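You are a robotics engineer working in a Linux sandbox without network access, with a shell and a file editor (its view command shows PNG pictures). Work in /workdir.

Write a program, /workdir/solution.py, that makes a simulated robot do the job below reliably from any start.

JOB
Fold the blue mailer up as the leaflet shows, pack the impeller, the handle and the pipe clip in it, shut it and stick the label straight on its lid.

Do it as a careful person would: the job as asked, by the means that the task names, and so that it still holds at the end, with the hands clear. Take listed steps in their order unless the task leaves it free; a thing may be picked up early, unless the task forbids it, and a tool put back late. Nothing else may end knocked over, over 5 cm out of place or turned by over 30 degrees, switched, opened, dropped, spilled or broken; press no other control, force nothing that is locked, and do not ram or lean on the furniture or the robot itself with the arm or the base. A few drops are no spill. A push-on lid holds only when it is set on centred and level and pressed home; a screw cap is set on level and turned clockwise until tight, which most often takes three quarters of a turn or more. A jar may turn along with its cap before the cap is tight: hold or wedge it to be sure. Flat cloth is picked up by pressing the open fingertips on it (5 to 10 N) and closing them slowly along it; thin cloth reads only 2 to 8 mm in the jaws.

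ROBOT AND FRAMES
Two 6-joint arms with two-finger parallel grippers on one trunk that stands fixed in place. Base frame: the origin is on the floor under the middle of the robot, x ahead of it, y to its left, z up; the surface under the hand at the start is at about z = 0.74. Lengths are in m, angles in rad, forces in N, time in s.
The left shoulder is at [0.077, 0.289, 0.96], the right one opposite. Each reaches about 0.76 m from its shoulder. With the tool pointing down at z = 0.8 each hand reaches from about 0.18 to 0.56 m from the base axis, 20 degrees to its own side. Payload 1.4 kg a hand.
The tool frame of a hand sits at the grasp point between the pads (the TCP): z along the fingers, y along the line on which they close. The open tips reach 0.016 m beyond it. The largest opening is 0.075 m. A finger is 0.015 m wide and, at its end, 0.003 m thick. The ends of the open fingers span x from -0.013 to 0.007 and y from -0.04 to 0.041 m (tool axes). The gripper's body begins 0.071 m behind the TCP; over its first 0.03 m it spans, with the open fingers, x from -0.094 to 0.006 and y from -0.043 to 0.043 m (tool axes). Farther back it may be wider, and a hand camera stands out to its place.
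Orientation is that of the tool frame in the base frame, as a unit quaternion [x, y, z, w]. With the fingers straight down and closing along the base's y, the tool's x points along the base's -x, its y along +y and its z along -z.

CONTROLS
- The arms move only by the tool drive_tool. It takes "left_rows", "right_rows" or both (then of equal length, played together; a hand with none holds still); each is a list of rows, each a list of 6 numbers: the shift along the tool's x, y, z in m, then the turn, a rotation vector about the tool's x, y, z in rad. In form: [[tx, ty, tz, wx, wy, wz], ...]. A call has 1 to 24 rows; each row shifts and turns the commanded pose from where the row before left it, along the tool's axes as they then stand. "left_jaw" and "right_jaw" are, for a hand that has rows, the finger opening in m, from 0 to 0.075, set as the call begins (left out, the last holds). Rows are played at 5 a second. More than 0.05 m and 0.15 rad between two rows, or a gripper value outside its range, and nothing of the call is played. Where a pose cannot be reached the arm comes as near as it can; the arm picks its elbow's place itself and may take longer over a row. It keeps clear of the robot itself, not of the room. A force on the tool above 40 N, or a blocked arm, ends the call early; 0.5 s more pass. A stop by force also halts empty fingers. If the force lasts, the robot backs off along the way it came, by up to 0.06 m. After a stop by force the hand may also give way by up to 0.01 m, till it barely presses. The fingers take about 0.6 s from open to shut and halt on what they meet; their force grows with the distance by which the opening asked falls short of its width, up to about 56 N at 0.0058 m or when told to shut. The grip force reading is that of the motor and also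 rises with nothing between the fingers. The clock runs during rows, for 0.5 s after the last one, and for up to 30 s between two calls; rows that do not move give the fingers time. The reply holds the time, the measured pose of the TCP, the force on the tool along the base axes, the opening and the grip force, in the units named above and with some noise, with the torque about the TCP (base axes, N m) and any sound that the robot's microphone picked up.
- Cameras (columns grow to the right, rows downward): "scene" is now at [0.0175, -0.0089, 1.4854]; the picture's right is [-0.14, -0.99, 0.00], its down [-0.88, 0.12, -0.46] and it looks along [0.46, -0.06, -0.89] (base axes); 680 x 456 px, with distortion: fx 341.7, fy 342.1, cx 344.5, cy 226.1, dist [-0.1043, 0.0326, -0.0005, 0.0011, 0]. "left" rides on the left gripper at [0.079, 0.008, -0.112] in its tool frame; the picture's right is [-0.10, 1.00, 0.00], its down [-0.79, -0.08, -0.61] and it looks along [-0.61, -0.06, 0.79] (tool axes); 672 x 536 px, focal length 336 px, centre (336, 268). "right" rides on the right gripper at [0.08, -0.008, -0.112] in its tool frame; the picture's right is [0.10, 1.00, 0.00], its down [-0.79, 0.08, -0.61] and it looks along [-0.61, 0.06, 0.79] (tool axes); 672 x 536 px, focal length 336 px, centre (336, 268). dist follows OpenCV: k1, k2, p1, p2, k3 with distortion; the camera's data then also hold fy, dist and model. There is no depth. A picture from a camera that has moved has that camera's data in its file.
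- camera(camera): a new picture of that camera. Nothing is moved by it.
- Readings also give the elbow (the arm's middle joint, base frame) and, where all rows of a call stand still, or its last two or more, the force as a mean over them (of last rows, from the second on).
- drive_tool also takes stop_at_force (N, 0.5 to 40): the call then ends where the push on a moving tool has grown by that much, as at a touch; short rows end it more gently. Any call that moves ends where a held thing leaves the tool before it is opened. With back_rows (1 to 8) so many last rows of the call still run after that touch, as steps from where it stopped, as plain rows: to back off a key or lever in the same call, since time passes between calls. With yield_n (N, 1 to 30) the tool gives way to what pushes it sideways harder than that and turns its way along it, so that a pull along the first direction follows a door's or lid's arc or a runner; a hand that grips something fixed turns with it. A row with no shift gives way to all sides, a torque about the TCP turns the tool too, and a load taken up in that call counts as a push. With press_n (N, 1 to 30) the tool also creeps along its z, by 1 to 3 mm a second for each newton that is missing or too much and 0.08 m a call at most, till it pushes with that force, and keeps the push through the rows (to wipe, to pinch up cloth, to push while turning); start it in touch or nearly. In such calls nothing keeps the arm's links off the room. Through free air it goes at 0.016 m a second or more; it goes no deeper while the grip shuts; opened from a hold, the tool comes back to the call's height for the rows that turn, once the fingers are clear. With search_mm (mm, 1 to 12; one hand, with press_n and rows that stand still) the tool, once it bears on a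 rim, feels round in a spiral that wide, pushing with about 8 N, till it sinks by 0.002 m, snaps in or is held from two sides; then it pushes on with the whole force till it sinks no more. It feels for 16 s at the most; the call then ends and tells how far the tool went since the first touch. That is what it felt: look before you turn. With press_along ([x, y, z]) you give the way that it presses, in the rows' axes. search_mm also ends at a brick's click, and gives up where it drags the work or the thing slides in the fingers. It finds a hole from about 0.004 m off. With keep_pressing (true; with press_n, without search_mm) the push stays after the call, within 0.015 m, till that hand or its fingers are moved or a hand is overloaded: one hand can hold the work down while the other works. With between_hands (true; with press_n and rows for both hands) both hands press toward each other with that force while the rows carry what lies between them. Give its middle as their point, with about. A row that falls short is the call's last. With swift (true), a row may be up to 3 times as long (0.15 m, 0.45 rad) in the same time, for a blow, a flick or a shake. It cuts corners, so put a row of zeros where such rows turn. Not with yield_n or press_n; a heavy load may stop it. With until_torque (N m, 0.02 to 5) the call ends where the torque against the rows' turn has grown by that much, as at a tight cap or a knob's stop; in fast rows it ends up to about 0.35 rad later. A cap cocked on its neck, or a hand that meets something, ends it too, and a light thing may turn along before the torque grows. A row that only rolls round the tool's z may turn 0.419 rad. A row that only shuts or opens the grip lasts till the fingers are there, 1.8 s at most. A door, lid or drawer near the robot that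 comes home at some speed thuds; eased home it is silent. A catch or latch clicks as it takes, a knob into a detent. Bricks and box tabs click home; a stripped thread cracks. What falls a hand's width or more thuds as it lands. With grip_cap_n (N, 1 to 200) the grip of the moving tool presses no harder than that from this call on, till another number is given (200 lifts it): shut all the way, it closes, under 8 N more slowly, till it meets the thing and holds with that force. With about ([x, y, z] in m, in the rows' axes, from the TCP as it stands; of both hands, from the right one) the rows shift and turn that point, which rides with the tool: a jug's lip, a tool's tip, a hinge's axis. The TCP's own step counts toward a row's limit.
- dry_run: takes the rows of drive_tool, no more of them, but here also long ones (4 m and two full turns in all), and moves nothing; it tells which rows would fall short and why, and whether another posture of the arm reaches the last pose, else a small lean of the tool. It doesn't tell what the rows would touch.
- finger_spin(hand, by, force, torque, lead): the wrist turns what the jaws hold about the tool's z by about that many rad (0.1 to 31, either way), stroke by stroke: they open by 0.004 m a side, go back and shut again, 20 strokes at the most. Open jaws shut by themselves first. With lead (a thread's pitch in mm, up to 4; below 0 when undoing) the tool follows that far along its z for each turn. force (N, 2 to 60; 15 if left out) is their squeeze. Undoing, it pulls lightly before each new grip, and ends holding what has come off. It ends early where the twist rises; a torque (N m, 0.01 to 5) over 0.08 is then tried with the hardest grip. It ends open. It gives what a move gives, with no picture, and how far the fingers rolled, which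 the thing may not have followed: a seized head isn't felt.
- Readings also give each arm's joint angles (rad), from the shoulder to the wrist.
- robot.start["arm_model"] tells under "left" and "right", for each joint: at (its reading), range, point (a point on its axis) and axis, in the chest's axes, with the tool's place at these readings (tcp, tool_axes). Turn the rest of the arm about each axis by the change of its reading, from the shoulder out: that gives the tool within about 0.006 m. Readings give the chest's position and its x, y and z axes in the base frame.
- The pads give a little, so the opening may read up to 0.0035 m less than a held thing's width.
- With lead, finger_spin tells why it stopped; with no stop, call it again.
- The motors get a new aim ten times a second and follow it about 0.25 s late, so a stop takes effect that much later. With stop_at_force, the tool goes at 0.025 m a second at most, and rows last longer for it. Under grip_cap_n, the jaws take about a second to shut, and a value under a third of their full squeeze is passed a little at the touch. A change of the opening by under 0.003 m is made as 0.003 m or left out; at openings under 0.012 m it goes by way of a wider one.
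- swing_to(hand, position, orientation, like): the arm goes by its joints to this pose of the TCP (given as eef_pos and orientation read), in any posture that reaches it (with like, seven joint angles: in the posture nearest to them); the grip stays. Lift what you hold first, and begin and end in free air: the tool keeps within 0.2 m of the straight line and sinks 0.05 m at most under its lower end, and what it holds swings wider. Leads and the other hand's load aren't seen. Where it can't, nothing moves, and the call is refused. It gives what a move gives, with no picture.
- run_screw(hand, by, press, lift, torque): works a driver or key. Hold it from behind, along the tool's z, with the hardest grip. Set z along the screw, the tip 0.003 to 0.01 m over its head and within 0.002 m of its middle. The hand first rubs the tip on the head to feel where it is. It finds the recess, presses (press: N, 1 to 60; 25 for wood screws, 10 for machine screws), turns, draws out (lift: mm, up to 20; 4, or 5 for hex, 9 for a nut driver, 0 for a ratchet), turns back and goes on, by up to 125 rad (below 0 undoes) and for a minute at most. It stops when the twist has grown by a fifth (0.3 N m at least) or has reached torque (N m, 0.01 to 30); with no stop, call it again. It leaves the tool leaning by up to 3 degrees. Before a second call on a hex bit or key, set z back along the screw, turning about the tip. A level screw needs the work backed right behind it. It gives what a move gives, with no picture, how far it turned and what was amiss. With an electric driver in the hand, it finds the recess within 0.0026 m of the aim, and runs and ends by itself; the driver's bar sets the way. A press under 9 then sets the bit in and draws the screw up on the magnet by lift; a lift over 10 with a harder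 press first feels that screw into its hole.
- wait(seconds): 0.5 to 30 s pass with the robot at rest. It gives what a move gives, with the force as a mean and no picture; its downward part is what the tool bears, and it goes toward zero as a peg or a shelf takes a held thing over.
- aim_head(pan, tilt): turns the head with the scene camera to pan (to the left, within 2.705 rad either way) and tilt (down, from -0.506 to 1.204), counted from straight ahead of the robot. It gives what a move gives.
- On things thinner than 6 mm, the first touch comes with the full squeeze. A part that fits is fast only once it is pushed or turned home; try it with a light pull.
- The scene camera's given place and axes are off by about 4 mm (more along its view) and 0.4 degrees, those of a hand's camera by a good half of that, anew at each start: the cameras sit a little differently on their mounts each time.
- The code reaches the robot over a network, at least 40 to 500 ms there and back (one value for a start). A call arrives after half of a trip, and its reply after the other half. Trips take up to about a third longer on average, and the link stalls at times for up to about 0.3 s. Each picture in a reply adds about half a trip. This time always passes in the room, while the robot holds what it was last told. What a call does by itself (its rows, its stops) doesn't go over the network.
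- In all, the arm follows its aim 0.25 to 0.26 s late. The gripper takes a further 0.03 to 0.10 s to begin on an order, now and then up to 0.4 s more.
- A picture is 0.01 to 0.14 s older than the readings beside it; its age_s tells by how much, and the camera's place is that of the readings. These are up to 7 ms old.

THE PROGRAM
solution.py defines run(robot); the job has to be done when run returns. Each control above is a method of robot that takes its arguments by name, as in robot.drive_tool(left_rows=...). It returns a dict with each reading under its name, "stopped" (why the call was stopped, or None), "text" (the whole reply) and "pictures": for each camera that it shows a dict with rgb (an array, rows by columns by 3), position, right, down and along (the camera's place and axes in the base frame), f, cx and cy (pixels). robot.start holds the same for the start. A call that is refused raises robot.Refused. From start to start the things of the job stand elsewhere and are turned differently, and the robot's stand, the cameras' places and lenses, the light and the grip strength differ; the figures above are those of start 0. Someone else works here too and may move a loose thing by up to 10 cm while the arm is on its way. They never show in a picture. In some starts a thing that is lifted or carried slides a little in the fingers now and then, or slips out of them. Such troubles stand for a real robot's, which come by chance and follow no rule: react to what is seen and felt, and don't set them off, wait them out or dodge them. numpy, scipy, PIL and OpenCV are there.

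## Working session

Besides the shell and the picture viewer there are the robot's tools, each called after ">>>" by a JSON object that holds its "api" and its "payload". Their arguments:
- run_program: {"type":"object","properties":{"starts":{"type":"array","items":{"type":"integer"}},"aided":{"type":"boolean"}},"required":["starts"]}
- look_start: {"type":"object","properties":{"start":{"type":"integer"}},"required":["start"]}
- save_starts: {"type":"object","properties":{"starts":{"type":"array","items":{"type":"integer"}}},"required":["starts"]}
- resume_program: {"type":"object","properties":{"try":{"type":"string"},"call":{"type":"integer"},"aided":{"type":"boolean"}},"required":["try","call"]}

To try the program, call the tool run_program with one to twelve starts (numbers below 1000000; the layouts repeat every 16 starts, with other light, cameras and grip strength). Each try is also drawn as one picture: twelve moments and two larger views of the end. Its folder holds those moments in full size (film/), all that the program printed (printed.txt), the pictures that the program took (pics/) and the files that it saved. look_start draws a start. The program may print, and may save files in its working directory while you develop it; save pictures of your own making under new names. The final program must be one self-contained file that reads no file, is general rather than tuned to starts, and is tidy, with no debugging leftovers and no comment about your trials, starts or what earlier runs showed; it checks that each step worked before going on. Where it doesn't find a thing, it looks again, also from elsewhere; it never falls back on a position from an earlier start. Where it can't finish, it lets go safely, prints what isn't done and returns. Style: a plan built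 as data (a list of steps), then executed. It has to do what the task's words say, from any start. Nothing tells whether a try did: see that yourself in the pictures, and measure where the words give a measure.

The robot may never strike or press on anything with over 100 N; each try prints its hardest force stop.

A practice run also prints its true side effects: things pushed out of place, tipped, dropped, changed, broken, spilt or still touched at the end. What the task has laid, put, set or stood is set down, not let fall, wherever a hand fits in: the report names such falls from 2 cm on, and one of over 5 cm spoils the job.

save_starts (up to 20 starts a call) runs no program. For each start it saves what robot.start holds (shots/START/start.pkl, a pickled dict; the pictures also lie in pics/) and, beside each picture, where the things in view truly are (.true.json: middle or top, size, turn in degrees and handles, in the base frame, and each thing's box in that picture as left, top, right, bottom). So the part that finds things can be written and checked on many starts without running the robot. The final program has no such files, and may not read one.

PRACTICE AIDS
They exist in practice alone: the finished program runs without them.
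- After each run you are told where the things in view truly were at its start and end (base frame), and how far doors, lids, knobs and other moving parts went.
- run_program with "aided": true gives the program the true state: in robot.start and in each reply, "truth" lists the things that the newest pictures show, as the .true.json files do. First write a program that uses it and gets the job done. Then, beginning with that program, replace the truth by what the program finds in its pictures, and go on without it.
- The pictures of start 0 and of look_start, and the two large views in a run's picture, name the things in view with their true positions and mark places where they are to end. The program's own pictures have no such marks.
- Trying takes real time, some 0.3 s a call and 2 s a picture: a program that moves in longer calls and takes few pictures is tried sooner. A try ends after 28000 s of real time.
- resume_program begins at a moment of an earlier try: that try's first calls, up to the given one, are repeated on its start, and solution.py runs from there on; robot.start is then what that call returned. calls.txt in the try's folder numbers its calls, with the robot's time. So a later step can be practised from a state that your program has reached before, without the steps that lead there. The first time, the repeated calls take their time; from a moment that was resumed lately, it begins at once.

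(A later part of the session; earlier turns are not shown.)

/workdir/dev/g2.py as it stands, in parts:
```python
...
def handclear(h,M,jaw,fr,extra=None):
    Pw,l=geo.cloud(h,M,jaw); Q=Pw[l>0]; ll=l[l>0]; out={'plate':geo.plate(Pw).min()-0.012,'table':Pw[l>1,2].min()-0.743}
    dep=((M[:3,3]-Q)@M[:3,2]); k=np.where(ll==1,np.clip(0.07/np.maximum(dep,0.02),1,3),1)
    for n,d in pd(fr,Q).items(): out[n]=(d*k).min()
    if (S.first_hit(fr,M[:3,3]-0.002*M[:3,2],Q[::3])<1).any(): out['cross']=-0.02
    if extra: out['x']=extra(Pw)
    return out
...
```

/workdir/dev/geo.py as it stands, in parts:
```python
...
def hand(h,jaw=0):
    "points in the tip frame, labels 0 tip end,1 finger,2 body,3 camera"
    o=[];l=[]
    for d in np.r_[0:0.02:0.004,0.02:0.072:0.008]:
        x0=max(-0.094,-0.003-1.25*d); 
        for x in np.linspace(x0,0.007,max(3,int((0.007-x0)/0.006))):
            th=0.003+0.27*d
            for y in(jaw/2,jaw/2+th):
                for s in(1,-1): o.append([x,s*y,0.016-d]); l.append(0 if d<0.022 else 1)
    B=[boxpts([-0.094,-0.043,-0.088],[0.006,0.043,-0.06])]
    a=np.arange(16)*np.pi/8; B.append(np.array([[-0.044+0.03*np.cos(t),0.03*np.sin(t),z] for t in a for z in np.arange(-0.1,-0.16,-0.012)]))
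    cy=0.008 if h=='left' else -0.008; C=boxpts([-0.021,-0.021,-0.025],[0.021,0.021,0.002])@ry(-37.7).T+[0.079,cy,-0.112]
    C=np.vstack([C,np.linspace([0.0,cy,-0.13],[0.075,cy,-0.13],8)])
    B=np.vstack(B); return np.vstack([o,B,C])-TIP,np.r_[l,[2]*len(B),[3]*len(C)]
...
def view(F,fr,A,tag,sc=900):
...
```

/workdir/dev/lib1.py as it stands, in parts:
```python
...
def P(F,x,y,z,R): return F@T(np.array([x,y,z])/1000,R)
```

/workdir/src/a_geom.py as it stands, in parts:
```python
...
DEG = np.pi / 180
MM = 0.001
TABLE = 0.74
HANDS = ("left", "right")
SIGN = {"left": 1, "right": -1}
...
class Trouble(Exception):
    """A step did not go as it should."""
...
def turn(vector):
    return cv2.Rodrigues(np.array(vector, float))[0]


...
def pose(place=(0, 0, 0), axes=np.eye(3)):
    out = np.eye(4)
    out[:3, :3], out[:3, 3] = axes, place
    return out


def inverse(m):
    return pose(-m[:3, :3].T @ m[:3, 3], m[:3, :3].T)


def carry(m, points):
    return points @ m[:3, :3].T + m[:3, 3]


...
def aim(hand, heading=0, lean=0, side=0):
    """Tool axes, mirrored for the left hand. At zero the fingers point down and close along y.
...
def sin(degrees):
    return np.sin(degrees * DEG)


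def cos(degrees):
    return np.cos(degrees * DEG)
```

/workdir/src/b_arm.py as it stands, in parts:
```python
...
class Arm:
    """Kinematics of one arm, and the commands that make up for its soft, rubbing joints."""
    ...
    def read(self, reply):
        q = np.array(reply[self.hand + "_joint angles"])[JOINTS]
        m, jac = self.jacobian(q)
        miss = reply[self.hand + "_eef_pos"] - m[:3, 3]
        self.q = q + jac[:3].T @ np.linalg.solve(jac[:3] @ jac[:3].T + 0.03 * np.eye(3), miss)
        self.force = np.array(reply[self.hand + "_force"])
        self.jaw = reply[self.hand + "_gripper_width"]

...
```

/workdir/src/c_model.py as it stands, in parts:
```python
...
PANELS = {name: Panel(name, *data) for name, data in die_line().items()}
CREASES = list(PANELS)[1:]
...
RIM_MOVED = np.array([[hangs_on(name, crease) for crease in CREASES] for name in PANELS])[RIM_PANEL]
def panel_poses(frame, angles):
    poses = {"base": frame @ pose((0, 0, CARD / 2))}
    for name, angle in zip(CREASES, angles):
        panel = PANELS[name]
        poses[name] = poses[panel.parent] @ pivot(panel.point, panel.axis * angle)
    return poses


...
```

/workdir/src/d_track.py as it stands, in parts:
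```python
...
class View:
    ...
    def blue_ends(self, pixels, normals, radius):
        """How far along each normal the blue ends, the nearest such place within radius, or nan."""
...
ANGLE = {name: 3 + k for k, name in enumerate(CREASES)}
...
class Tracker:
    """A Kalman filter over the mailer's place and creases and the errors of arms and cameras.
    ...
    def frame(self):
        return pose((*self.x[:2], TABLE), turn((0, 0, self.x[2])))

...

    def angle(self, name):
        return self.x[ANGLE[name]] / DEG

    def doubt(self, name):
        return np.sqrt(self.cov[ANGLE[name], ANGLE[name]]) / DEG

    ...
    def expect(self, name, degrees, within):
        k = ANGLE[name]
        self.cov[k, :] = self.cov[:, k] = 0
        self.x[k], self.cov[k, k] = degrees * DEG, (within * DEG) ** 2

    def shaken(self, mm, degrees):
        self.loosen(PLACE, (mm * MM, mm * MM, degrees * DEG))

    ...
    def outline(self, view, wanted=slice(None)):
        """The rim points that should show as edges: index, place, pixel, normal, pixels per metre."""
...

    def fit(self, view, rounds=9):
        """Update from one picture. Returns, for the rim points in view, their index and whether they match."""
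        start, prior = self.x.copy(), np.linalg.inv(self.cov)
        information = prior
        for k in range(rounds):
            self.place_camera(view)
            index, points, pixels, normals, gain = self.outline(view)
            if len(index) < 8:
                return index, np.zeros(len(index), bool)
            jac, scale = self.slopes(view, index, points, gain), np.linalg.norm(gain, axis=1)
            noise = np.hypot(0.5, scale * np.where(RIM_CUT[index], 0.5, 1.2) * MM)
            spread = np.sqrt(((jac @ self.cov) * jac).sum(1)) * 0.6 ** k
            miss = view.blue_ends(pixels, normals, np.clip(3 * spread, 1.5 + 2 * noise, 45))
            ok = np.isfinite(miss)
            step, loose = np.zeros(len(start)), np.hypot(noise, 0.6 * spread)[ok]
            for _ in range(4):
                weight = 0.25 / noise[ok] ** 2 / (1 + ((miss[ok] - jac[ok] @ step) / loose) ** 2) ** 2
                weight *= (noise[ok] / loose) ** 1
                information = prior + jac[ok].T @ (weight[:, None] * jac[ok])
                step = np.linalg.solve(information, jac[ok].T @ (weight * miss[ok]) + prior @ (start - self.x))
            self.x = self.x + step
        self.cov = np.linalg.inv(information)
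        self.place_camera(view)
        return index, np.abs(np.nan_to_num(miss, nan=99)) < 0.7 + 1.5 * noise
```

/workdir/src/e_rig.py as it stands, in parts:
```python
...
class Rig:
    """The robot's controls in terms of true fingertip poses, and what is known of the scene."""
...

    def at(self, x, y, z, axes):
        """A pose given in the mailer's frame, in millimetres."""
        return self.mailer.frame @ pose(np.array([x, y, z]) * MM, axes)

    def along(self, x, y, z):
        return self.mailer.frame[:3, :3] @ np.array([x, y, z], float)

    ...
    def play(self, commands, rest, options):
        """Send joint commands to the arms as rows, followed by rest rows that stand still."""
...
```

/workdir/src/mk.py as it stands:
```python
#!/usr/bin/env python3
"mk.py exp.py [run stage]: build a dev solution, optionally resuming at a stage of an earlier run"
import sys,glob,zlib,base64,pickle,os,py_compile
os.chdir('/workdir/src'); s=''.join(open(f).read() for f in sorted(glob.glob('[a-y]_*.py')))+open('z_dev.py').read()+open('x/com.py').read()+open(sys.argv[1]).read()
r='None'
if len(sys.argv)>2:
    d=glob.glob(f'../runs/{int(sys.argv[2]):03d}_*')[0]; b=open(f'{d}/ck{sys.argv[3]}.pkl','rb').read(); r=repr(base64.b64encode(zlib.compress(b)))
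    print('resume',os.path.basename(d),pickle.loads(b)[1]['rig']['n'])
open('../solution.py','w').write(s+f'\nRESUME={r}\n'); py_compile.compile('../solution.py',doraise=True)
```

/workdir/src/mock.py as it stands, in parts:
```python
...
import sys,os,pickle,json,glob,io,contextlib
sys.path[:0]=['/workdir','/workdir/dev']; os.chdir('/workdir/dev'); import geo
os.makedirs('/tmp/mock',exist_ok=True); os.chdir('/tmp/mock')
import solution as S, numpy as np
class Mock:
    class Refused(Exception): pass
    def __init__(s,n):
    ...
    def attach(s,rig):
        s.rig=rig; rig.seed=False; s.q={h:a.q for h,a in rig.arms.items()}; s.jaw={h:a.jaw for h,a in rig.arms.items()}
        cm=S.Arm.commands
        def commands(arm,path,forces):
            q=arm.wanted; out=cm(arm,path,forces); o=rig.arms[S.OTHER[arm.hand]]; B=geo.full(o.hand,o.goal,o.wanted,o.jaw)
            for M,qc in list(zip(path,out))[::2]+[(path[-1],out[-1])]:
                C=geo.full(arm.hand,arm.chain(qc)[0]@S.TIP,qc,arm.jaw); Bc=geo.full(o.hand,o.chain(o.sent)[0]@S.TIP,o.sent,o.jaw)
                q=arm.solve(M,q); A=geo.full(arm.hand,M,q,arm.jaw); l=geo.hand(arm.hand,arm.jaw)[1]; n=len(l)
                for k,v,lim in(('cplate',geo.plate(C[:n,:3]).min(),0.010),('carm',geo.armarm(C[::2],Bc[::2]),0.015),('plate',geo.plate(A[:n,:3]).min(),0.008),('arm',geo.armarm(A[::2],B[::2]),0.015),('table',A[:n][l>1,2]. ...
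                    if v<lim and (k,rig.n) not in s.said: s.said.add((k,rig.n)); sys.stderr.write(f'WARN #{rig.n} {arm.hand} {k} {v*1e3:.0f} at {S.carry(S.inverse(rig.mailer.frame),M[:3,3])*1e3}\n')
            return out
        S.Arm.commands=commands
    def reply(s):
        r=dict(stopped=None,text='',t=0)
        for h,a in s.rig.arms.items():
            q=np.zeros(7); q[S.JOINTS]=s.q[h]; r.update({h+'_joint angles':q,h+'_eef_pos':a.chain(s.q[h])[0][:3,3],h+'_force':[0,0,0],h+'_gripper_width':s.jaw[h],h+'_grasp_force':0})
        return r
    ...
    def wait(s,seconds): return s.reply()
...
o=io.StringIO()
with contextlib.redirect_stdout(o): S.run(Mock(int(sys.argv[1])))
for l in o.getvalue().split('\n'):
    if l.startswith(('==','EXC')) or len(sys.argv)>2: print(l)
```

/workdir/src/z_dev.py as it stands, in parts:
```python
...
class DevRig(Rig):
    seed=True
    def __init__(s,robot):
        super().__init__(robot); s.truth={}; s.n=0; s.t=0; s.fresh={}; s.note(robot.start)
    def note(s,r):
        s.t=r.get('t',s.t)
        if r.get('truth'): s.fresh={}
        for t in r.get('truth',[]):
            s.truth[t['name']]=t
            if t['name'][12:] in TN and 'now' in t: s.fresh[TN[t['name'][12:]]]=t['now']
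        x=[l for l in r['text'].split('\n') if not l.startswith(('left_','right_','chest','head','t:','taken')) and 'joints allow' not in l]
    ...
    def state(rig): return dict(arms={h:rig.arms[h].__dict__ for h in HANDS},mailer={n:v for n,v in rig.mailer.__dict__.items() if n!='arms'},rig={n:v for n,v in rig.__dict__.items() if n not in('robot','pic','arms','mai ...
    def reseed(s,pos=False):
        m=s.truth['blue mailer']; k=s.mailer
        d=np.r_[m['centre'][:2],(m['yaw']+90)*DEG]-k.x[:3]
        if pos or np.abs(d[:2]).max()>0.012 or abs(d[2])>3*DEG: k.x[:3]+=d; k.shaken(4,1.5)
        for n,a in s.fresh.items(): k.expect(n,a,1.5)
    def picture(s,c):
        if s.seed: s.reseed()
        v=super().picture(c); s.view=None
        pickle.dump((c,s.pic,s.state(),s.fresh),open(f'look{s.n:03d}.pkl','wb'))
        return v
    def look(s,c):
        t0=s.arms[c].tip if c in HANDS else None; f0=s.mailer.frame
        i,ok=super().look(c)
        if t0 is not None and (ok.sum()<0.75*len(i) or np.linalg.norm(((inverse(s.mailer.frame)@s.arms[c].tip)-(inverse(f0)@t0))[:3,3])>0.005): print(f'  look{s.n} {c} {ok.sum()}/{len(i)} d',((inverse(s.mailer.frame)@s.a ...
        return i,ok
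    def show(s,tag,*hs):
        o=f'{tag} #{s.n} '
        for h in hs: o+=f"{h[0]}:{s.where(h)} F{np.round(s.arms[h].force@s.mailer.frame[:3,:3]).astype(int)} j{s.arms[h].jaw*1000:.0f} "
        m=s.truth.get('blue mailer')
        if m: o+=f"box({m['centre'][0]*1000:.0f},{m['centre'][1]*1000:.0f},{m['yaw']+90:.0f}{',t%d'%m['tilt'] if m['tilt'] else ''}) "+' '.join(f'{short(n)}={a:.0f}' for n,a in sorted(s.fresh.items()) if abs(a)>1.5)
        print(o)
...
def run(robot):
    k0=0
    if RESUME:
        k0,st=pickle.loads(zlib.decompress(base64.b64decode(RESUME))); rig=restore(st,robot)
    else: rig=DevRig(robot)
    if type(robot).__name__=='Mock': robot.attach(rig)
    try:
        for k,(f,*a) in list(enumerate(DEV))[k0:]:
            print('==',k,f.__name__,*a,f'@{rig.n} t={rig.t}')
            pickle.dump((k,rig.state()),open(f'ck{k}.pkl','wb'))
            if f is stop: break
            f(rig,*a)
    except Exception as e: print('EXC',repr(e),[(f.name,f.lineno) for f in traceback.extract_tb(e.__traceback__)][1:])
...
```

View /tmp/m.png

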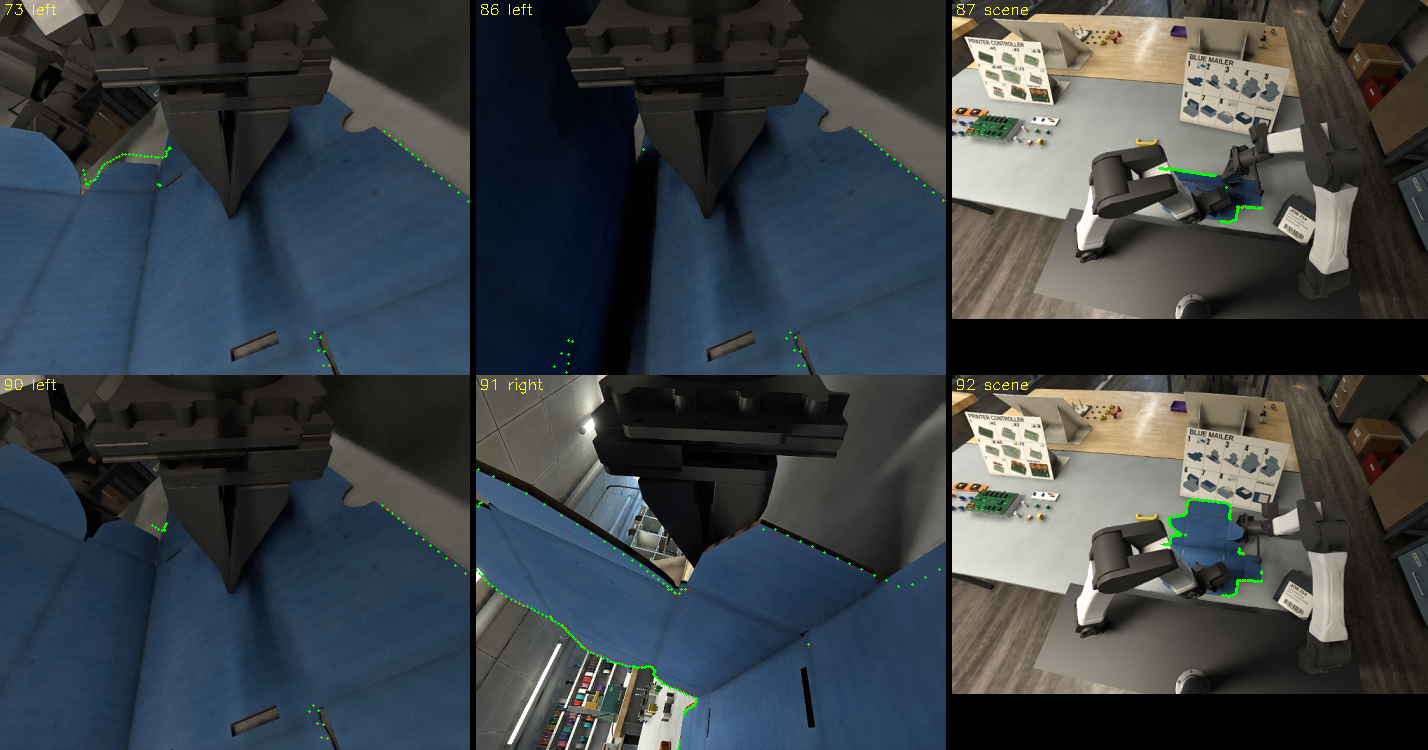

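```bash
cd /workdir/src; python3 - <<'E'
s=open('d_track.py').read()
s=s.replace('''    def angle(self, name):''','''    def posed(self, name, degrees):
        """The pose that a panel would have with its crease at this angle."""
        angles = self.x[3:3 + len(CREASES)].copy()
        angles[CREASES.index(name)] = degrees * DEG
        return panel_poses(self.frame, angles)[name]

    def angle(self, name):''')
s=s.replace('''def fit(self, view, rounds=9):''','''def fit(self, view, wanted=slice(None), rounds=9):''')
s=s.replace('''            index, points, pixels, normals, gain = self.outline(view)
            if len(index) < 8:''','''            index, points, pixels, normals, gain = self.outline(view, wanted)
            if len(index) < 8:''')
s=s.rstrip()+'''

    def find(self, view, name, low, high):
        """Search a crease's angle between two bounds; returns how many points of its outline show."""
        moved = RIM_MOVED[:, CREASES.index(name)]
        before, scores = self.angle(name), {}
        self.fit(view, ~moved, 6)
        for degrees in np.arange(low, high + 1, 1.5):
            self.x[ANGLE[name]] = degrees * DEG
            index, _, pixels, normals, gain = self.outline(view, moved)
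            if len(index):
                radius = 1.5 + 2.5 * MM * np.linalg.norm(gain, axis=1)
                near = np.nan_to_num(1 - (view.blue_ends(pixels, normals, radius) / radius) ** 2)
                scores[degrees] = (near - 0.25).sum()
        if not scores or max(scores.values()) < 3:
            self.expect(name, before, (high - low) / 4)
            return 0
        self.expect(name, max(scores, key=scores.get), 3)
        index, match = self.fit(view)
        return int(match[moved[index]].sum())


'''
open('d_track.py','w').write(s)
s=open('e_rig.py').read()
s=s.replace('''    def at(self, x, y, z, axes):''','''    def measure(self, name, likely, low, high, *cameras):
        """A crease's angle in degrees, from the first of the cameras that sees its panel well."""
        self.mailer.expect(name, likely, 10)
        for camera in cameras:
            if self.mailer.find(self.picture(camera), name, low, high) >= 8 and self.mailer.doubt(name) < 2:
                return self.mailer.angle(name)
        return None

    def spot(self, hand, x, y, z, *attitude):
        """A pose in the mailer's frame, with y counted toward the hand's own side."""
        return self.at(x, SIGN[hand] * y, z, aim(hand, *attitude))

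    def at(self, x, y, z, axes):''')
open('e_rig.py','w').write(s)
s=open('z_dev.py').read()
s=s.replace("    seed=True\n","    seed=False\n")
s=s.replace("    def show(s,tag,*hs):","""    def measure(s,name,likely,*a):
        r=super().measure(name,likely,*a); s.show(f"  measure {name} likely {likely:.0f} -> {'None' if r is None else '%.1f+-%.1f'%(r,s.mailer.doubt(name))} true {s.fresh.get(name,'?')} est({s.mailer.x[0]*1e3:.0f},{s.mailer.x[1]*1e3:.0f},{s.mailer.x[2]/DEG:.0f})"); return r
    def show(s,tag,*hs):""")
open('z_dev.py','w').write(s)
s=open('mock.py').read()
s=s.replace("import geo","import geo,g2") if 0 else s
s=s.replace("import solution as S, numpy as np","import solution as S, numpy as np\nimport g2; os.chdir('/tmp/mock')\nS.Tracker.find=lambda t,v,n,lo,hi:(t.expect(n,t.angle(n),0.5),99)[1]")
s=s.replace("""                for k,v,lim in(('cplate'""","""                fr=rig.mailer.poses; hc=g2.handclear(arm.hand,M,s.jaw[arm.hand] if s.nj is None else s.nj,fr); hc.pop('plate'); hc.pop('table'); hc.update({'L'+k:d.min() for k,d in g2.pd(fr,A[n:]).items()})
                for k,v,lim in(*[(k,v,0.003) for k,v in hc.items()],('cplate'""")
s=s.replace("""if v<lim and (k,rig.n) not in s.said: s.said.add((k,rig.n)); sys.stderr.write(f'WARN #{rig.n} {arm.hand} {k} {v*1e3:.0f} at {S.carry(S.inverse(rig.mailer.frame),M[:3,3])*1e3}\\n')""",
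"""if v<lim: s.warn(rig,arm.hand,k,v,M)""")
s=s.replace("    def reply(s):","""    nj=None; W={}
    def warn(s,rig,h,k,v,M):
        key=(rig.stage,h,k); p=S.carry(S.inverse(rig.mailer.frame),M[:3,3])*1e3; w=s.W.setdefault(key,[9,None,rig.n,rig.n]); w[3]=rig.n
        if v<w[0]: w[:2]=v,p
    def reply(s):""")
s=s.replace("""        S.Arm.commands=commands""","""        S.Arm.commands=commands; mv=S.Rig.move
        def move(r,h,*a,**k):
            s.nj=k['jaw']/1000 if k.get('jaw') is not None else None; return mv(r,h,*a,**k)
        S.Rig.move=move""")
s=s[:s.index("for l in o.getvalue()")]+"""for l in o.getvalue().split('\\n'):
    if l.startswith('EXC') or len(sys.argv)>2: print(l)
    elif l.startswith('=='):
        k=int(l.split()[1]); w=[f"{h[0]}:{n} {v[0]*1e3:.0f}@{v[2]}-{v[3]}({v[1][0]:.0f},{v[1][1]:.0f},{v[1][2]:.0f})" for (st,h,n),v in Mock.W.items() if st==k]
        print(l.split(' t=')[0][:50],*w)
"""
open('mock.py','w').write(s)
s=open('z_dev.py').read()
s=s.replace("            pickle.dump((k,rig.state())","            rig.stage=k; pickle.dump((k,rig.state())")
open('z_dev.py','w').write(s)
s=open('../dev/geo.py').read().replace("[0.006,0.043,-0.06])]","[0.006,0.043,-0.066])]")
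open('../dev/geo.py','w').write(s)
E
cat > f_fold.py <<'E'
# ---------------------------------------------------------------- folding

UP = np.array([0, 0, 1.0])
ELASTIC, KEPT = 13, 0.67
SPRING = {"front": 0.3, "back": 0.3, "lid": 0.28, "tuck": 0.26}


def settles(top):
    """The angle that a crease keeps after it was held at top degrees."""
    return max(0, KEPT * (top - ELASTIC))


def raised(target, mm):
    return pose(UP * mm * MM) @ target


def park(rig, hand):
    rig.move(hand, pose((0.28, SIGN[hand] * 0.36, 0.97), aim(hand)), step=40, swing=8)


def hold(rig, hand, x, y, attitude, jaw=0, force=24):
    """Press the card to the table."""
    def place(z):
        return rig.spot(hand, x, y, z, *attitude)

    rig.move(hand, [place(130), place(45)], jaw=jaw)
    rig.look(hand)
    rig.move(hand, place(10), settle=1)
    rig.move(hand, place(3), step=3, force=-4 * UP)
    rig.move(hand, place(3), force=-force * UP)
    rig.mailer.shaken(1.5, 0.5)
    rig.show("hold", hand)


def let_go(rig, hand, rise=100):
    here = rig.arms[hand].goal
    rig.move(hand, here, force=-4 * UP)
    rig.move(hand, raised(here, 12), step=4)
    rig.move(hand, raised(here, rise))
    rig.mailer.shaken(2, 0.7)


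class Arc:
    """The way of a fingertip round a crease: x, y on the flat blank, off mm outside the card."""

    def __init__(self, rig, hand, name, x, y, off, attitude):
        self.rig, self.hand, self.name, self.attitude = rig, hand, name, attitude
        self.local = np.array([x, y, -off]) * MM
        panel = PANELS[name]
        self.out = np.cross(UP, panel.axis)
        self.radius = (self.local - panel.point) @ self.out

    def place(self, degrees, beyond=0):
        point = carry(self.rig.mailer.posed(self.name, degrees), self.local + self.out * beyond * MM)
        return pose(point, self.rig.mailer.frame[:3, :3] @ aim(self.hand, *self.attitude(degrees)))

    def push(self, degrees, inward=0):
        axes = self.rig.mailer.posed(self.name, degrees)[:3, :3]
        strain = min(max(degrees, 0), degrees - settles(degrees) + 0.1 * degrees) * DEG
        return axes @ (UP * SPRING.get(self.name, 0.04) * strain / self.radius - self.out * inward)

    def polar(self):
        """How far the fingertip is beyond its place (mm), and the crease's angle that it stands for."""
        tip = carry(inverse(self.rig.mailer.posed(self.name, 0)), self.rig.arms[self.hand].tip[:3, 3])
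        tip -= PANELS[self.name].point
        angle = (np.arctan2(tip[2], tip @ self.out) - np.arctan2(self.local[2], self.radius)) / DEG
        return (np.hypot(tip[2], tip @ self.out) - np.hypot(self.local[2], self.radius)) / MM, (angle + 90) % 360 - 90

    def follow(self, start, top, inward=0, stride=22):
        """Push the panel round to top degrees, making up for the arm's give on the way."""
        shift, aimed, now = np.zeros(3), start, start
        for _ in range(int((top - start) / stride) + 7):
            angles = np.linspace(aimed, min(top, now + np.clip(0.6 * (top - now), 5, stride)), 5)[1:]
            aimed = angles[-1]
            self.rig.move(self.hand, [pose(shift) @ self.place(a) for a in angles], step=6,
                          force=[self.push(a, inward) for a in angles])
            miss = (self.place(aimed) - self.rig.arms[self.hand].tip)[:3, 3]
            if inward:
                radial = self.rig.mailer.posed(self.name, aimed)[:3, :3] @ self.out
                miss -= radial * (miss @ radial)
            shift = np.clip(shift + 0.7 * miss, -0.025, 0.025)
            beyond, now = self.polar()
            self.rig.mailer.expect(self.name, now, 8)
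            if VERBOSE: self.rig.show(f"   arc {aimed:.0f} now {now:.0f} b{beyond:.0f}", self.hand)
            if now > top - 1.5 or beyond < -12:
                break
        self.rig.show(f"  arc {aimed:.0f} now {now:.0f} b{beyond:.0f} shift{shift*1e3}", self.hand)
        return now

    def back_to(self, start, end):
        angles = np.linspace(start, end, 2 + int(abs(start - end) / 8))[1:]
        self.rig.mailer.expect(self.name, max(end, settles(start)), 8)
        self.rig.move(self.hand, [self.place(a) for a in angles], step=10)


VERBOSE = 0


def prise(rig, hand, name, x, y, attitude, push, top=40):
    """Lift a flat flap by pressing on its edge, so that it stays a little off the table."""
    arc = Arc(rig, hand, name, x, y, 0, lambda degrees: attitude)
    for attempt in range(4):
        lying = rig.mailer.angle(name)
        rig.move(hand, [raised(arc.place(0, 10), 90), raised(arc.place(0, 10), 25)], jaw=0, settle=1)
        rig.look(hand)
        rig.move(hand, raised(arc.place(0, 10), 6), settle=2)
        rig.move(hand, raised(arc.place(0, 9), -1.5), step=2, force=-1.5 * UP)
        rig.move(hand, raised(arc.place(0, 1), -1.5), step=3, force=arc.push(0, push + attempt) - 1.5 * UP)
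        reached = arc.follow(0, top, push + attempt, 14)
        rig.move(hand, [arc.place(reached - 5, 16), arc.place(10, 22), raised(arc.place(0, 25), 25)], step=7)
        rig.mailer.shaken(2, 1)
        kept = rig.measure(name, max(lying, settles(reached - 5)), -2, 45, hand, "scene")
        if kept is not None and kept > 7:
            return
    raise Trouble(f"the {name} flap doesn't come off the table")


def set_crease(rig, arc, start, goal, spare, *cameras):
    """Overbend a crease, a little more each time, until it rests at goal degrees or up to spare less."""
    top = (goal - spare - 2) / KEPT + ELASTIC
    for _ in range(5):
        reached = arc.follow(start, top)
        rig.wait(6)
        start = settles(reached) - 24
        arc.back_to(reached, start)
        rig.mailer.shaken(2, 1)
        kept = rig.measure(arc.name, settles(reached), start, 110, *cameras)
        if kept is None:
            raise Trouble(f"the {arc.name} can't be seen")
        if kept > goal - spare:
            return
        top = min(172, reached + (goal - kept) / KEPT)
        start = min(start, kept - 8)
    raise Trouble(f"the {arc.name} springs back to {kept:.0f} degrees")


def lift_lid(rig, hand):
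    """Get a finger behind the back wall, by way of the lid's wing."""
    s, wing = SIGN[hand], hand + " wing"
    prise(rig, hand, wing, 186, s * 135.7, (0, 20, 0), 4.5)
    rig.move(hand, rig.spot(hand, 186, 156, 28, 0, 20, 55), settle=1)
    rig.look(hand)
    rig.move(hand, rig.spot(hand, 186, 146, 4, 0, 20, 55), settle=2)
    rig.move(hand, [rig.spot(hand, 186, y, z, 0, 20, 56) for y, z in ((115, 6), (95, 7), (82, 7))], step=5,
             force=[rig.along(0, -s * f, 0) for f in (0, 1, 2.5)])
    rig.show("root", hand)
    angles = np.array([10, 20, 32, 45])
    rig.move(hand, [rig.spot(hand, 56 + 130 * cos(1.1 * a), 80, 5 + 130 * sin(1.1 * a), 0, 20 - a / 5,
                             min(85, 57 + 1.2 * a)) for a in angles], step=5,
             force=[rig.along(-sin(a) * (0.5 + a / 30), -s * 2.5, cos(a) * (0.5 + a / 30)) for a in angles])
    rig.show("up", hand)
    rig.wait(3)
    rig.move(hand, [rig.spot(hand, 165, 86, 60, 0, 15, 84), rig.spot(hand, 165, 90, 36, 0, 15, 75)], step=6)
    rig.mailer.shaken(3, 1.5)
    rig.mailer.expect(wing, 24, 6)
    rig.mailer.expect("lid", 0, 2)
    kept = rig.measure("back", 20, 0, 40, "scene", hand)
    if kept is None or kept < 10:
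        raise Trouble("the lid doesn't come off the table")
    rig.look(hand)
    rig.move(hand, rig.spot(hand, 155, 58, 32, 0, 12, 74), step=5)
    rig.move(hand, [rig.spot(hand, 140, 58, 52, 0, 10, 80), rig.spot(hand, 108, 58, 46, 0, 10, 78)], step=6,
             force=[rig.along(-0.5, 0, 1), rig.along(-1.5, 0, 2)])


def raise_back(rig, hand):
    def attitude(a):
        return np.interp(a, [50, 90], [0, 12]), np.interp(a, [30, 70], [10, 0]), np.interp(a, [45, 100, 150], [77, 68, 45])

    set_crease(rig, Arc(rig, hand, "back", 116.5, SIGN[hand] * 58, 6, attitude), 45, 88.5, 3, "scene", hand)
    rig.move(hand, rig.spot(hand, 110, 170, 70, 0, 10, 65))
    rig.move(hand, rig.spot(hand, 40, 230, 140, 0, 10, 30))


def raise_front(rig, hand):
    def attitude(a):
        return 95, np.interp(a, [20, 90], [10, 30]), np.interp(a, [20, 90], [-15, -36])

    y = -SIGN[hand] * 40
    rig.move(hand, rig.spot(hand, -110, 120, 140, *attitude(0)), step=35)
    prise(rig, hand, "front", -124, y, attitude(0), 6)
    lying = rig.mailer.angle("front")
    edge = Arc(rig, hand, "front", -124, y, 12, attitude)
    rig.move(hand, rig.at(-136, y, 6, aim(hand, *attitude(0))), settle=1)
    rig.move(hand, edge.place(lying, 1), step=3, force=edge.push(lying, 3))
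    reached = edge.follow(lying, 75, 3, 15)
    edge.back_to(reached, 40)
    set_crease(rig, Arc(rig, hand, "front", -112, y, 4, attitude), 40, 88.5, 3, hand, "scene")


E
cat > x/com.py <<'E'
def init(rig):
    rig.reseed(True)
    for h in HANDS: park(rig,h)
    rig.look('scene')
def both(rig,targets,forces,n,jaw=None):
    rig.play({h:rig.arms[h].commands(targets[h],[np.array(forces[h],float)]*len(targets[h])) for h in targets},2,{})
def slide(rig,x,y,yaw,pts=((0,125),(0,-125))):
    F0=rig.mailer.x[:3].copy(); F1=np.array([x,y,yaw*DEG]); P=dict(zip(HANDS,pts)); R={h:aim(h,75,12,0) for h in HANDS}
    def at(h,t,z=3):
        f=F0+(F1-F0)*t; return pose(carry(pose((*f[:2],TABLE),turn((0,0,f[2]))),np.array([*P[h],z])*MM),R[h])
    for h in HANDS:
        rig.move(h,[at(h,0,120),at(h,0,50)],jaw=0); rig.look(h); rig.move(h,at(h,0,10),settle=1); rig.move(h,at(h,0),step=3,force=(0,0,-8))
    n=int(max(np.linalg.norm((at(h,1)-at(h,0))[:3,3]) for h in HANDS)/0.008)+2
    pull={h:np.r_[3*(at(h,1)-at(h,0))[:2,3]/np.linalg.norm((at(h,1)-at(h,0))[:2,3]),-8] for h in HANDS}
    start={h:(rig.arms[h].tip-at(h,0))[:3,3]*(1,1,0) for h in HANDS}; rig.show('start',*HANDS)
    both(rig,{h:[pose(start[h])@at(h,t) for t in np.linspace(0,1,n)[1:]] for h in HANDS},pull,n); rig.show('slid',*HANDS)
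    shift=dict(start)
    for _ in range(1):
        err={h:((at(h,1)-rig.arms[h].tip)[:3,3]+start[h])*(1,1,0) for h in HANDS}; shift={h:shift[h]+err[h] for h in HANDS}
        both(rig,{h:[pose(shift[h])@at(h,1)] for h in HANDS},pull,1); rig.show(f'slid',*HANDS)
    rig.mailer.x[:3]=F0+0.85*(F1-F0); rig.mailer.shaken(12,3)
    both(rig,{h:[rig.arms[h].tip] for h in HANDS},{h:(0,0,-3) for h in HANDS},1)
    both(rig,{h:[pose((0,0,z))@rig.arms[h].goal for z in(0.005,0.015,0.04,0.07,0.11,0.15)] for h in HANDS},{h:(0,0,0) for h in HANDS},1)
    for h in HANDS: park(rig,h)
    rig.look('scene'); rig.show('placed')
E
cat > x/x4.py <<'E'
DEV=[(init,),(slide,0.41,0.02,1),(hold,'right',-38,10,(90,0,-48)),(lift_lid,'left'),(raise_back,'left'),(let_go,'right',40),(park,'right'),(hold,'right',0,168,(82,34,0),60),(raise_front,'left'),(stop,)]
E
./mk.py x/x4.py; time python3 mock.py 11
```

```text
== 0 init @0
== 1 slide 0.41 0.02 1 @3
== 2 hold right -38 10 (90, 0, -48) @18
== 3 lift_lid left @23 l:cross -20@37-45(186,124,5) l:left wing -4@37-45(119,58,48)
== 4 raise_back left @46 l:left wing -4@46-62(54,58,62) l:cross -20@46-62(104,58,45) l:left back ear -3@47-62(25,58,53) l:lid -4@47-62(16,58,46) l:back -4@47-62(27,58,54)
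== 5 let_go right 40 @66
== 6 park right @69
== 7 hold right 0 168 (82, 34, 0) 60 @70
== 8 raise_front left @75 l:cplate 4@85-85(-145,-40,17) l:plate 4@85-85(-149,-40,26) l:cross -20@95-111(-98,-40,38) l:front -2@97-111(-47,-40,56)
== 9 stop @113
real	0m24.788s
user	0m14.737s
sys	0m0.553s
```

```bash
cd /workdir; ls; ls src src/x dev; wc -l src/*.py src/x/*.py; cat src/a_geom.py src/b_arm.py
```

```text
__pycache__
dev
pics
runs
shots
solution.py
src
start0
dev:
an4.py
base0.py
blank.py
build.sh
camu.py
e1.py
e10.py
e11.py
e12.py
e2.py
e3.py
e4.py
e5.py
e6.py
e7.py
e8.py
e9.py
fit0.py
flex.py
flex2.py
g2.py
geo.py
kin0.py
lay.py
lib1.py
main.py
mont.py
t1.py
t2.py

src:
a_geom.py
b_arm.py
c_model.py
d_track.py
e_rig.py
f_fold.py
mk.py
mock.py
sh.py
x
z_dev.py

src/x:
com.py
x1.py
x2.py
x3.py
x4.py
   74 src/a_geom.py
  123 src/b_arm.py
   93 src/c_model.py
  245 src/d_track.py
   93 src/e_rig.py
  190 src/f_fold.py
    9 src/mk.py
   60 src/mock.py
   19 src/sh.py
   66 src/z_dev.py
   25 src/x/com.py
   58 src/x/x1.py
   36 src/x/x2.py
   25 src/x/x3.py
    1 src/x/x4.py
 1117 total
"""Fold the blue mailer, pack the three parts, shut it and stick the label on its lid."""
import cv2
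import numpy as np
from scipy.ndimage import map_coordinates
from scipy.spatial.transform import Rotation

DEG = np.pi / 180
MM = 0.001
TABLE = 0.74
HANDS = ("left", "right")
SIGN = {"left": 1, "right": -1}
OTHER = {"left": "right", "right": "left"}


class Trouble(Exception):
    """A step did not go as it should."""


# ---------------------------------------------------------------- poses

def turn(vector):
    return cv2.Rodrigues(np.array(vector, float))[0]


def turn_of(matrix):
    return Rotation.from_matrix(matrix[:3, :3]).as_rotvec()


def about(axis, degrees):
    return turn(np.eye(3)["xyz".index(axis)] * degrees * DEG)


def pose(place=(0, 0, 0), axes=np.eye(3)):
    out = np.eye(4)
    out[:3, :3], out[:3, 3] = axes, place
    return out


def inverse(m):
    return pose(-m[:3, :3].T @ m[:3, 3], m[:3, :3].T)


def carry(m, points):
    return points @ m[:3, :3].T + m[:3, 3]


def pivot(point, vector):
    return pose(point, turn(vector)) @ pose(-point)


def aim(hand, heading=0, lean=0, side=0):
    """Tool axes, mirrored for the left hand. At zero the fingers point down and close along y.

    heading turns the hand inward, lean points the fingers along the heading, side points them
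    across it (inward at heading 0). Degrees."""
    s = -SIGN[hand]
    return about("z", s * heading) @ about("x", s * side) @ about("y", -lean) @ np.diag([-1.0, 1, -1])


def between(a, b, step, swing):
    """Poses from a (left out) to b, at most step metres and swing radians apart."""
    shift, spin = b[:3, 3] - a[:3, 3], turn_of(a[:3, :3].T @ b[:3, :3])
    n = int(max(1, np.ceil(np.linalg.norm(shift) / step), np.ceil(np.linalg.norm(spin) / swing)))
    return [pose(a[:3, 3] + shift * k / n, a[:3, :3] @ turn(spin * k / n)) for k in range(1, n + 1)]


def sin(degrees):
    return np.sin(degrees * DEG)


def cos(degrees):
    return np.cos(degrees * DEG)


# ---------------------------------------------------------------- arms

JOINTS = [0, 1, 3, 4, 5, 6]
CHEST = np.array([0, 0, 0.96])
TIP = pose((0.002, 0, 0.016))
STIFFNESS = np.array([80, 80, 80, 10, 10, 10.0])
LAG_UP = np.array([5.7, 15, 12, 8, 9.5, 11.5]) * 1e-3
LAG_DOWN = np.array([-5.7, -21, -14, -13, -10.5, -10.5]) * 1e-3
LEVER = np.array([0.35, 0.4, 0.4, 0.24, 0.18, 0.05])


class Arm:
    """Kinematics of one arm, and the commands that make up for its soft, rubbing joints."""

    def __init__(self, hand, start):
        model = start["arm_model"][hand]
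        self.hand = hand
        self.home = np.array(model["at"])[JOINTS]
        self.limits = np.array(model["range"])[JOINTS]
        self.points = np.array(model["point"])[JOINTS] + CHEST
        self.axes = np.array(model["axis"])[JOINTS]
        self.axes /= np.linalg.norm(self.axes, axis=1)[:, None]
        u, _, v = np.linalg.svd(np.array(model["tool_axes"]).T)
        self.tool = pose(np.array(model["tcp"]) + CHEST, u @ v)
        self.offset = np.zeros(6)
        self.lag_up, self.lag_down = LAG_UP.copy(), LAG_DOWN.copy()
        self.read(start)
        self.resync()

    def resync(self):
        self.sent, self.wanted = self.q.copy(), self.q.copy()
        self.way, self.load = np.zeros(6), np.zeros(6)

    def chain(self, q):
        """The TCP's pose, and a point and the axis of each joint."""
        m, points, axes = np.eye(4), [], []
        for point, axis, angle in zip(self.points, self.axes, q - self.home):
            points.append(carry(m, point))
            axes.append(m[:3, :3] @ axis)
            m = m @ pivot(point, axis * angle)
        return m @ self.tool, np.array(points), np.array(axes)

    def jacobian(self, q, at=np.eye(4)):
        m, points, axes = self.chain(q)
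        m = m @ at
        return m, np.vstack([np.cross(axes, m[:3, 3] - points).T, axes.T])

    def read(self, reply):
        q = np.array(reply[self.hand + "_joint angles"])[JOINTS]
        m, jac = self.jacobian(q)
        miss = reply[self.hand + "_eef_pos"] - m[:3, 3]
        self.q = q + jac[:3].T @ np.linalg.solve(jac[:3] @ jac[:3].T + 0.03 * np.eye(3), miss)
        self.force = np.array(reply[self.hand + "_force"])
        self.jaw = reply[self.hand + "_gripper_width"]

    @property
    def tip(self):
        """Where the fingertips truly are."""
        return self.chain(self.q + self.offset)[0] @ TIP

    @property
    def goal(self):
        """Where the fingertips were last meant to be."""
        return self.chain(self.wanted + self.offset)[0] @ TIP

    def solve(self, target, q):
        """Joint readings near q that put the fingertips at target, or None."""
        weight = np.array([1, 1, 1, 0.2, 0.2, 0.2])
        for _ in range(40):
            m, jac = self.jacobian(q + self.offset, TIP)
            miss = weight * np.r_[target[:3, 3] - m[:3, 3], turn_of(target[:3, :3] @ m[:3, :3].T)]
            if np.linalg.norm(miss) < 3e-5:
                return q
            jac = weight[:, None] * jac
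            step = np.linalg.solve(jac.T @ jac + 1e-5 * np.eye(6), jac.T @ miss)
            q = np.clip(q + step * min(1, 0.4 / np.abs(step).max()), *(self.limits + [0.03, -0.03]).T)
        return None

    def commands(self, path, forces):
        """Joint commands that follow the path while the fingertips push with the given forces."""
        q, way, out = self.wanted, self.way, []
        for target, force in zip(path, forces):
            before, q = q, self.solve(target, q)
            if q is None:
                raise Trouble(f"the {self.hand} hand can't reach {np.round(target[:3, 3], 3)}")
            way = np.where(np.abs(q - before) > 4e-4, np.sign(q - before), way)
            lag = (self.lag_up * (1 + way) + self.lag_down * (1 - way)) / 2
            load = self.jacobian(q, TIP)[1][:3].T @ force / STIFFNESS
            out.append(np.clip(q + lag + load, *(self.limits + [0.02, -0.02]).T))
        self.wanted, self.way, self.load = q, way, load
        return out

    def learn(self, before):
        """Note how far each joint trailed, and turn back those that ran too far."""
        lag, miss = self.sent - self.load - self.q, self.wanted - self.q
        slid = (miss * self.way > 0) | ((self.q - before) * self.way > 0.0015)
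        up = np.clip(lag, LAG_UP - 0.012, LAG_UP + 0.015)
        down = np.clip(lag, LAG_DOWN - 0.015, LAG_DOWN + 0.012)
        self.lag_up = np.where(slid & (self.way > 0), up, self.lag_up)
        self.lag_down = np.where(slid & (self.way < 0), down, self.lag_down)
        self.way = np.where(np.abs(miss) * LEVER > 0.0004, np.sign(miss), self.way)

    def step(self, a, b):
        m = inverse(self.chain(a)[0]) @ self.chain(b)[0]
        return np.r_[m[:3, 3], turn_of(m)]

    def hulls(self):
        """Corner points of the convex parts of the hand and the arm."""
        m, points, _ = self.chain(self.q + self.offset)
        parts = [[(x, s * (self.jaw / 2 + y), z) for z, xs, ys in FINGER for x in xs for y in ys] for s in (1, -1)]
        half = max(0.046, self.jaw / 2 + 0.026)
        parts.append([(x, y, z) for x in (-0.094, 0.01) for y in (-half, half) for z in (-0.1, -0.053)])
        parts = [carry(m, np.array(part)) for part in parts]
        ball = np.array([(x, y, z) for x in (-1, 1) for y in (-1, 1) for z in (-1, 1)]) * 0.033
        ends = [carry(m, np.array([-0.044, 0, -0.1])), *points[:0:-1]]
        parts += [np.vstack([a + ball, b + ball]) for a, b in zip(ends, ends[1:])]
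        lens = carry(m, np.array([0.085, 0, -0.12]))
        return parts, np.vstack([lens + 0.7 * ball, ends[0] + 0.5 * ball])


FINGER = ((0.017, (-0.004, 0.008), (0, 0.004)), (-0.055, (-0.094, 0.009), (0, 0.025)))
```

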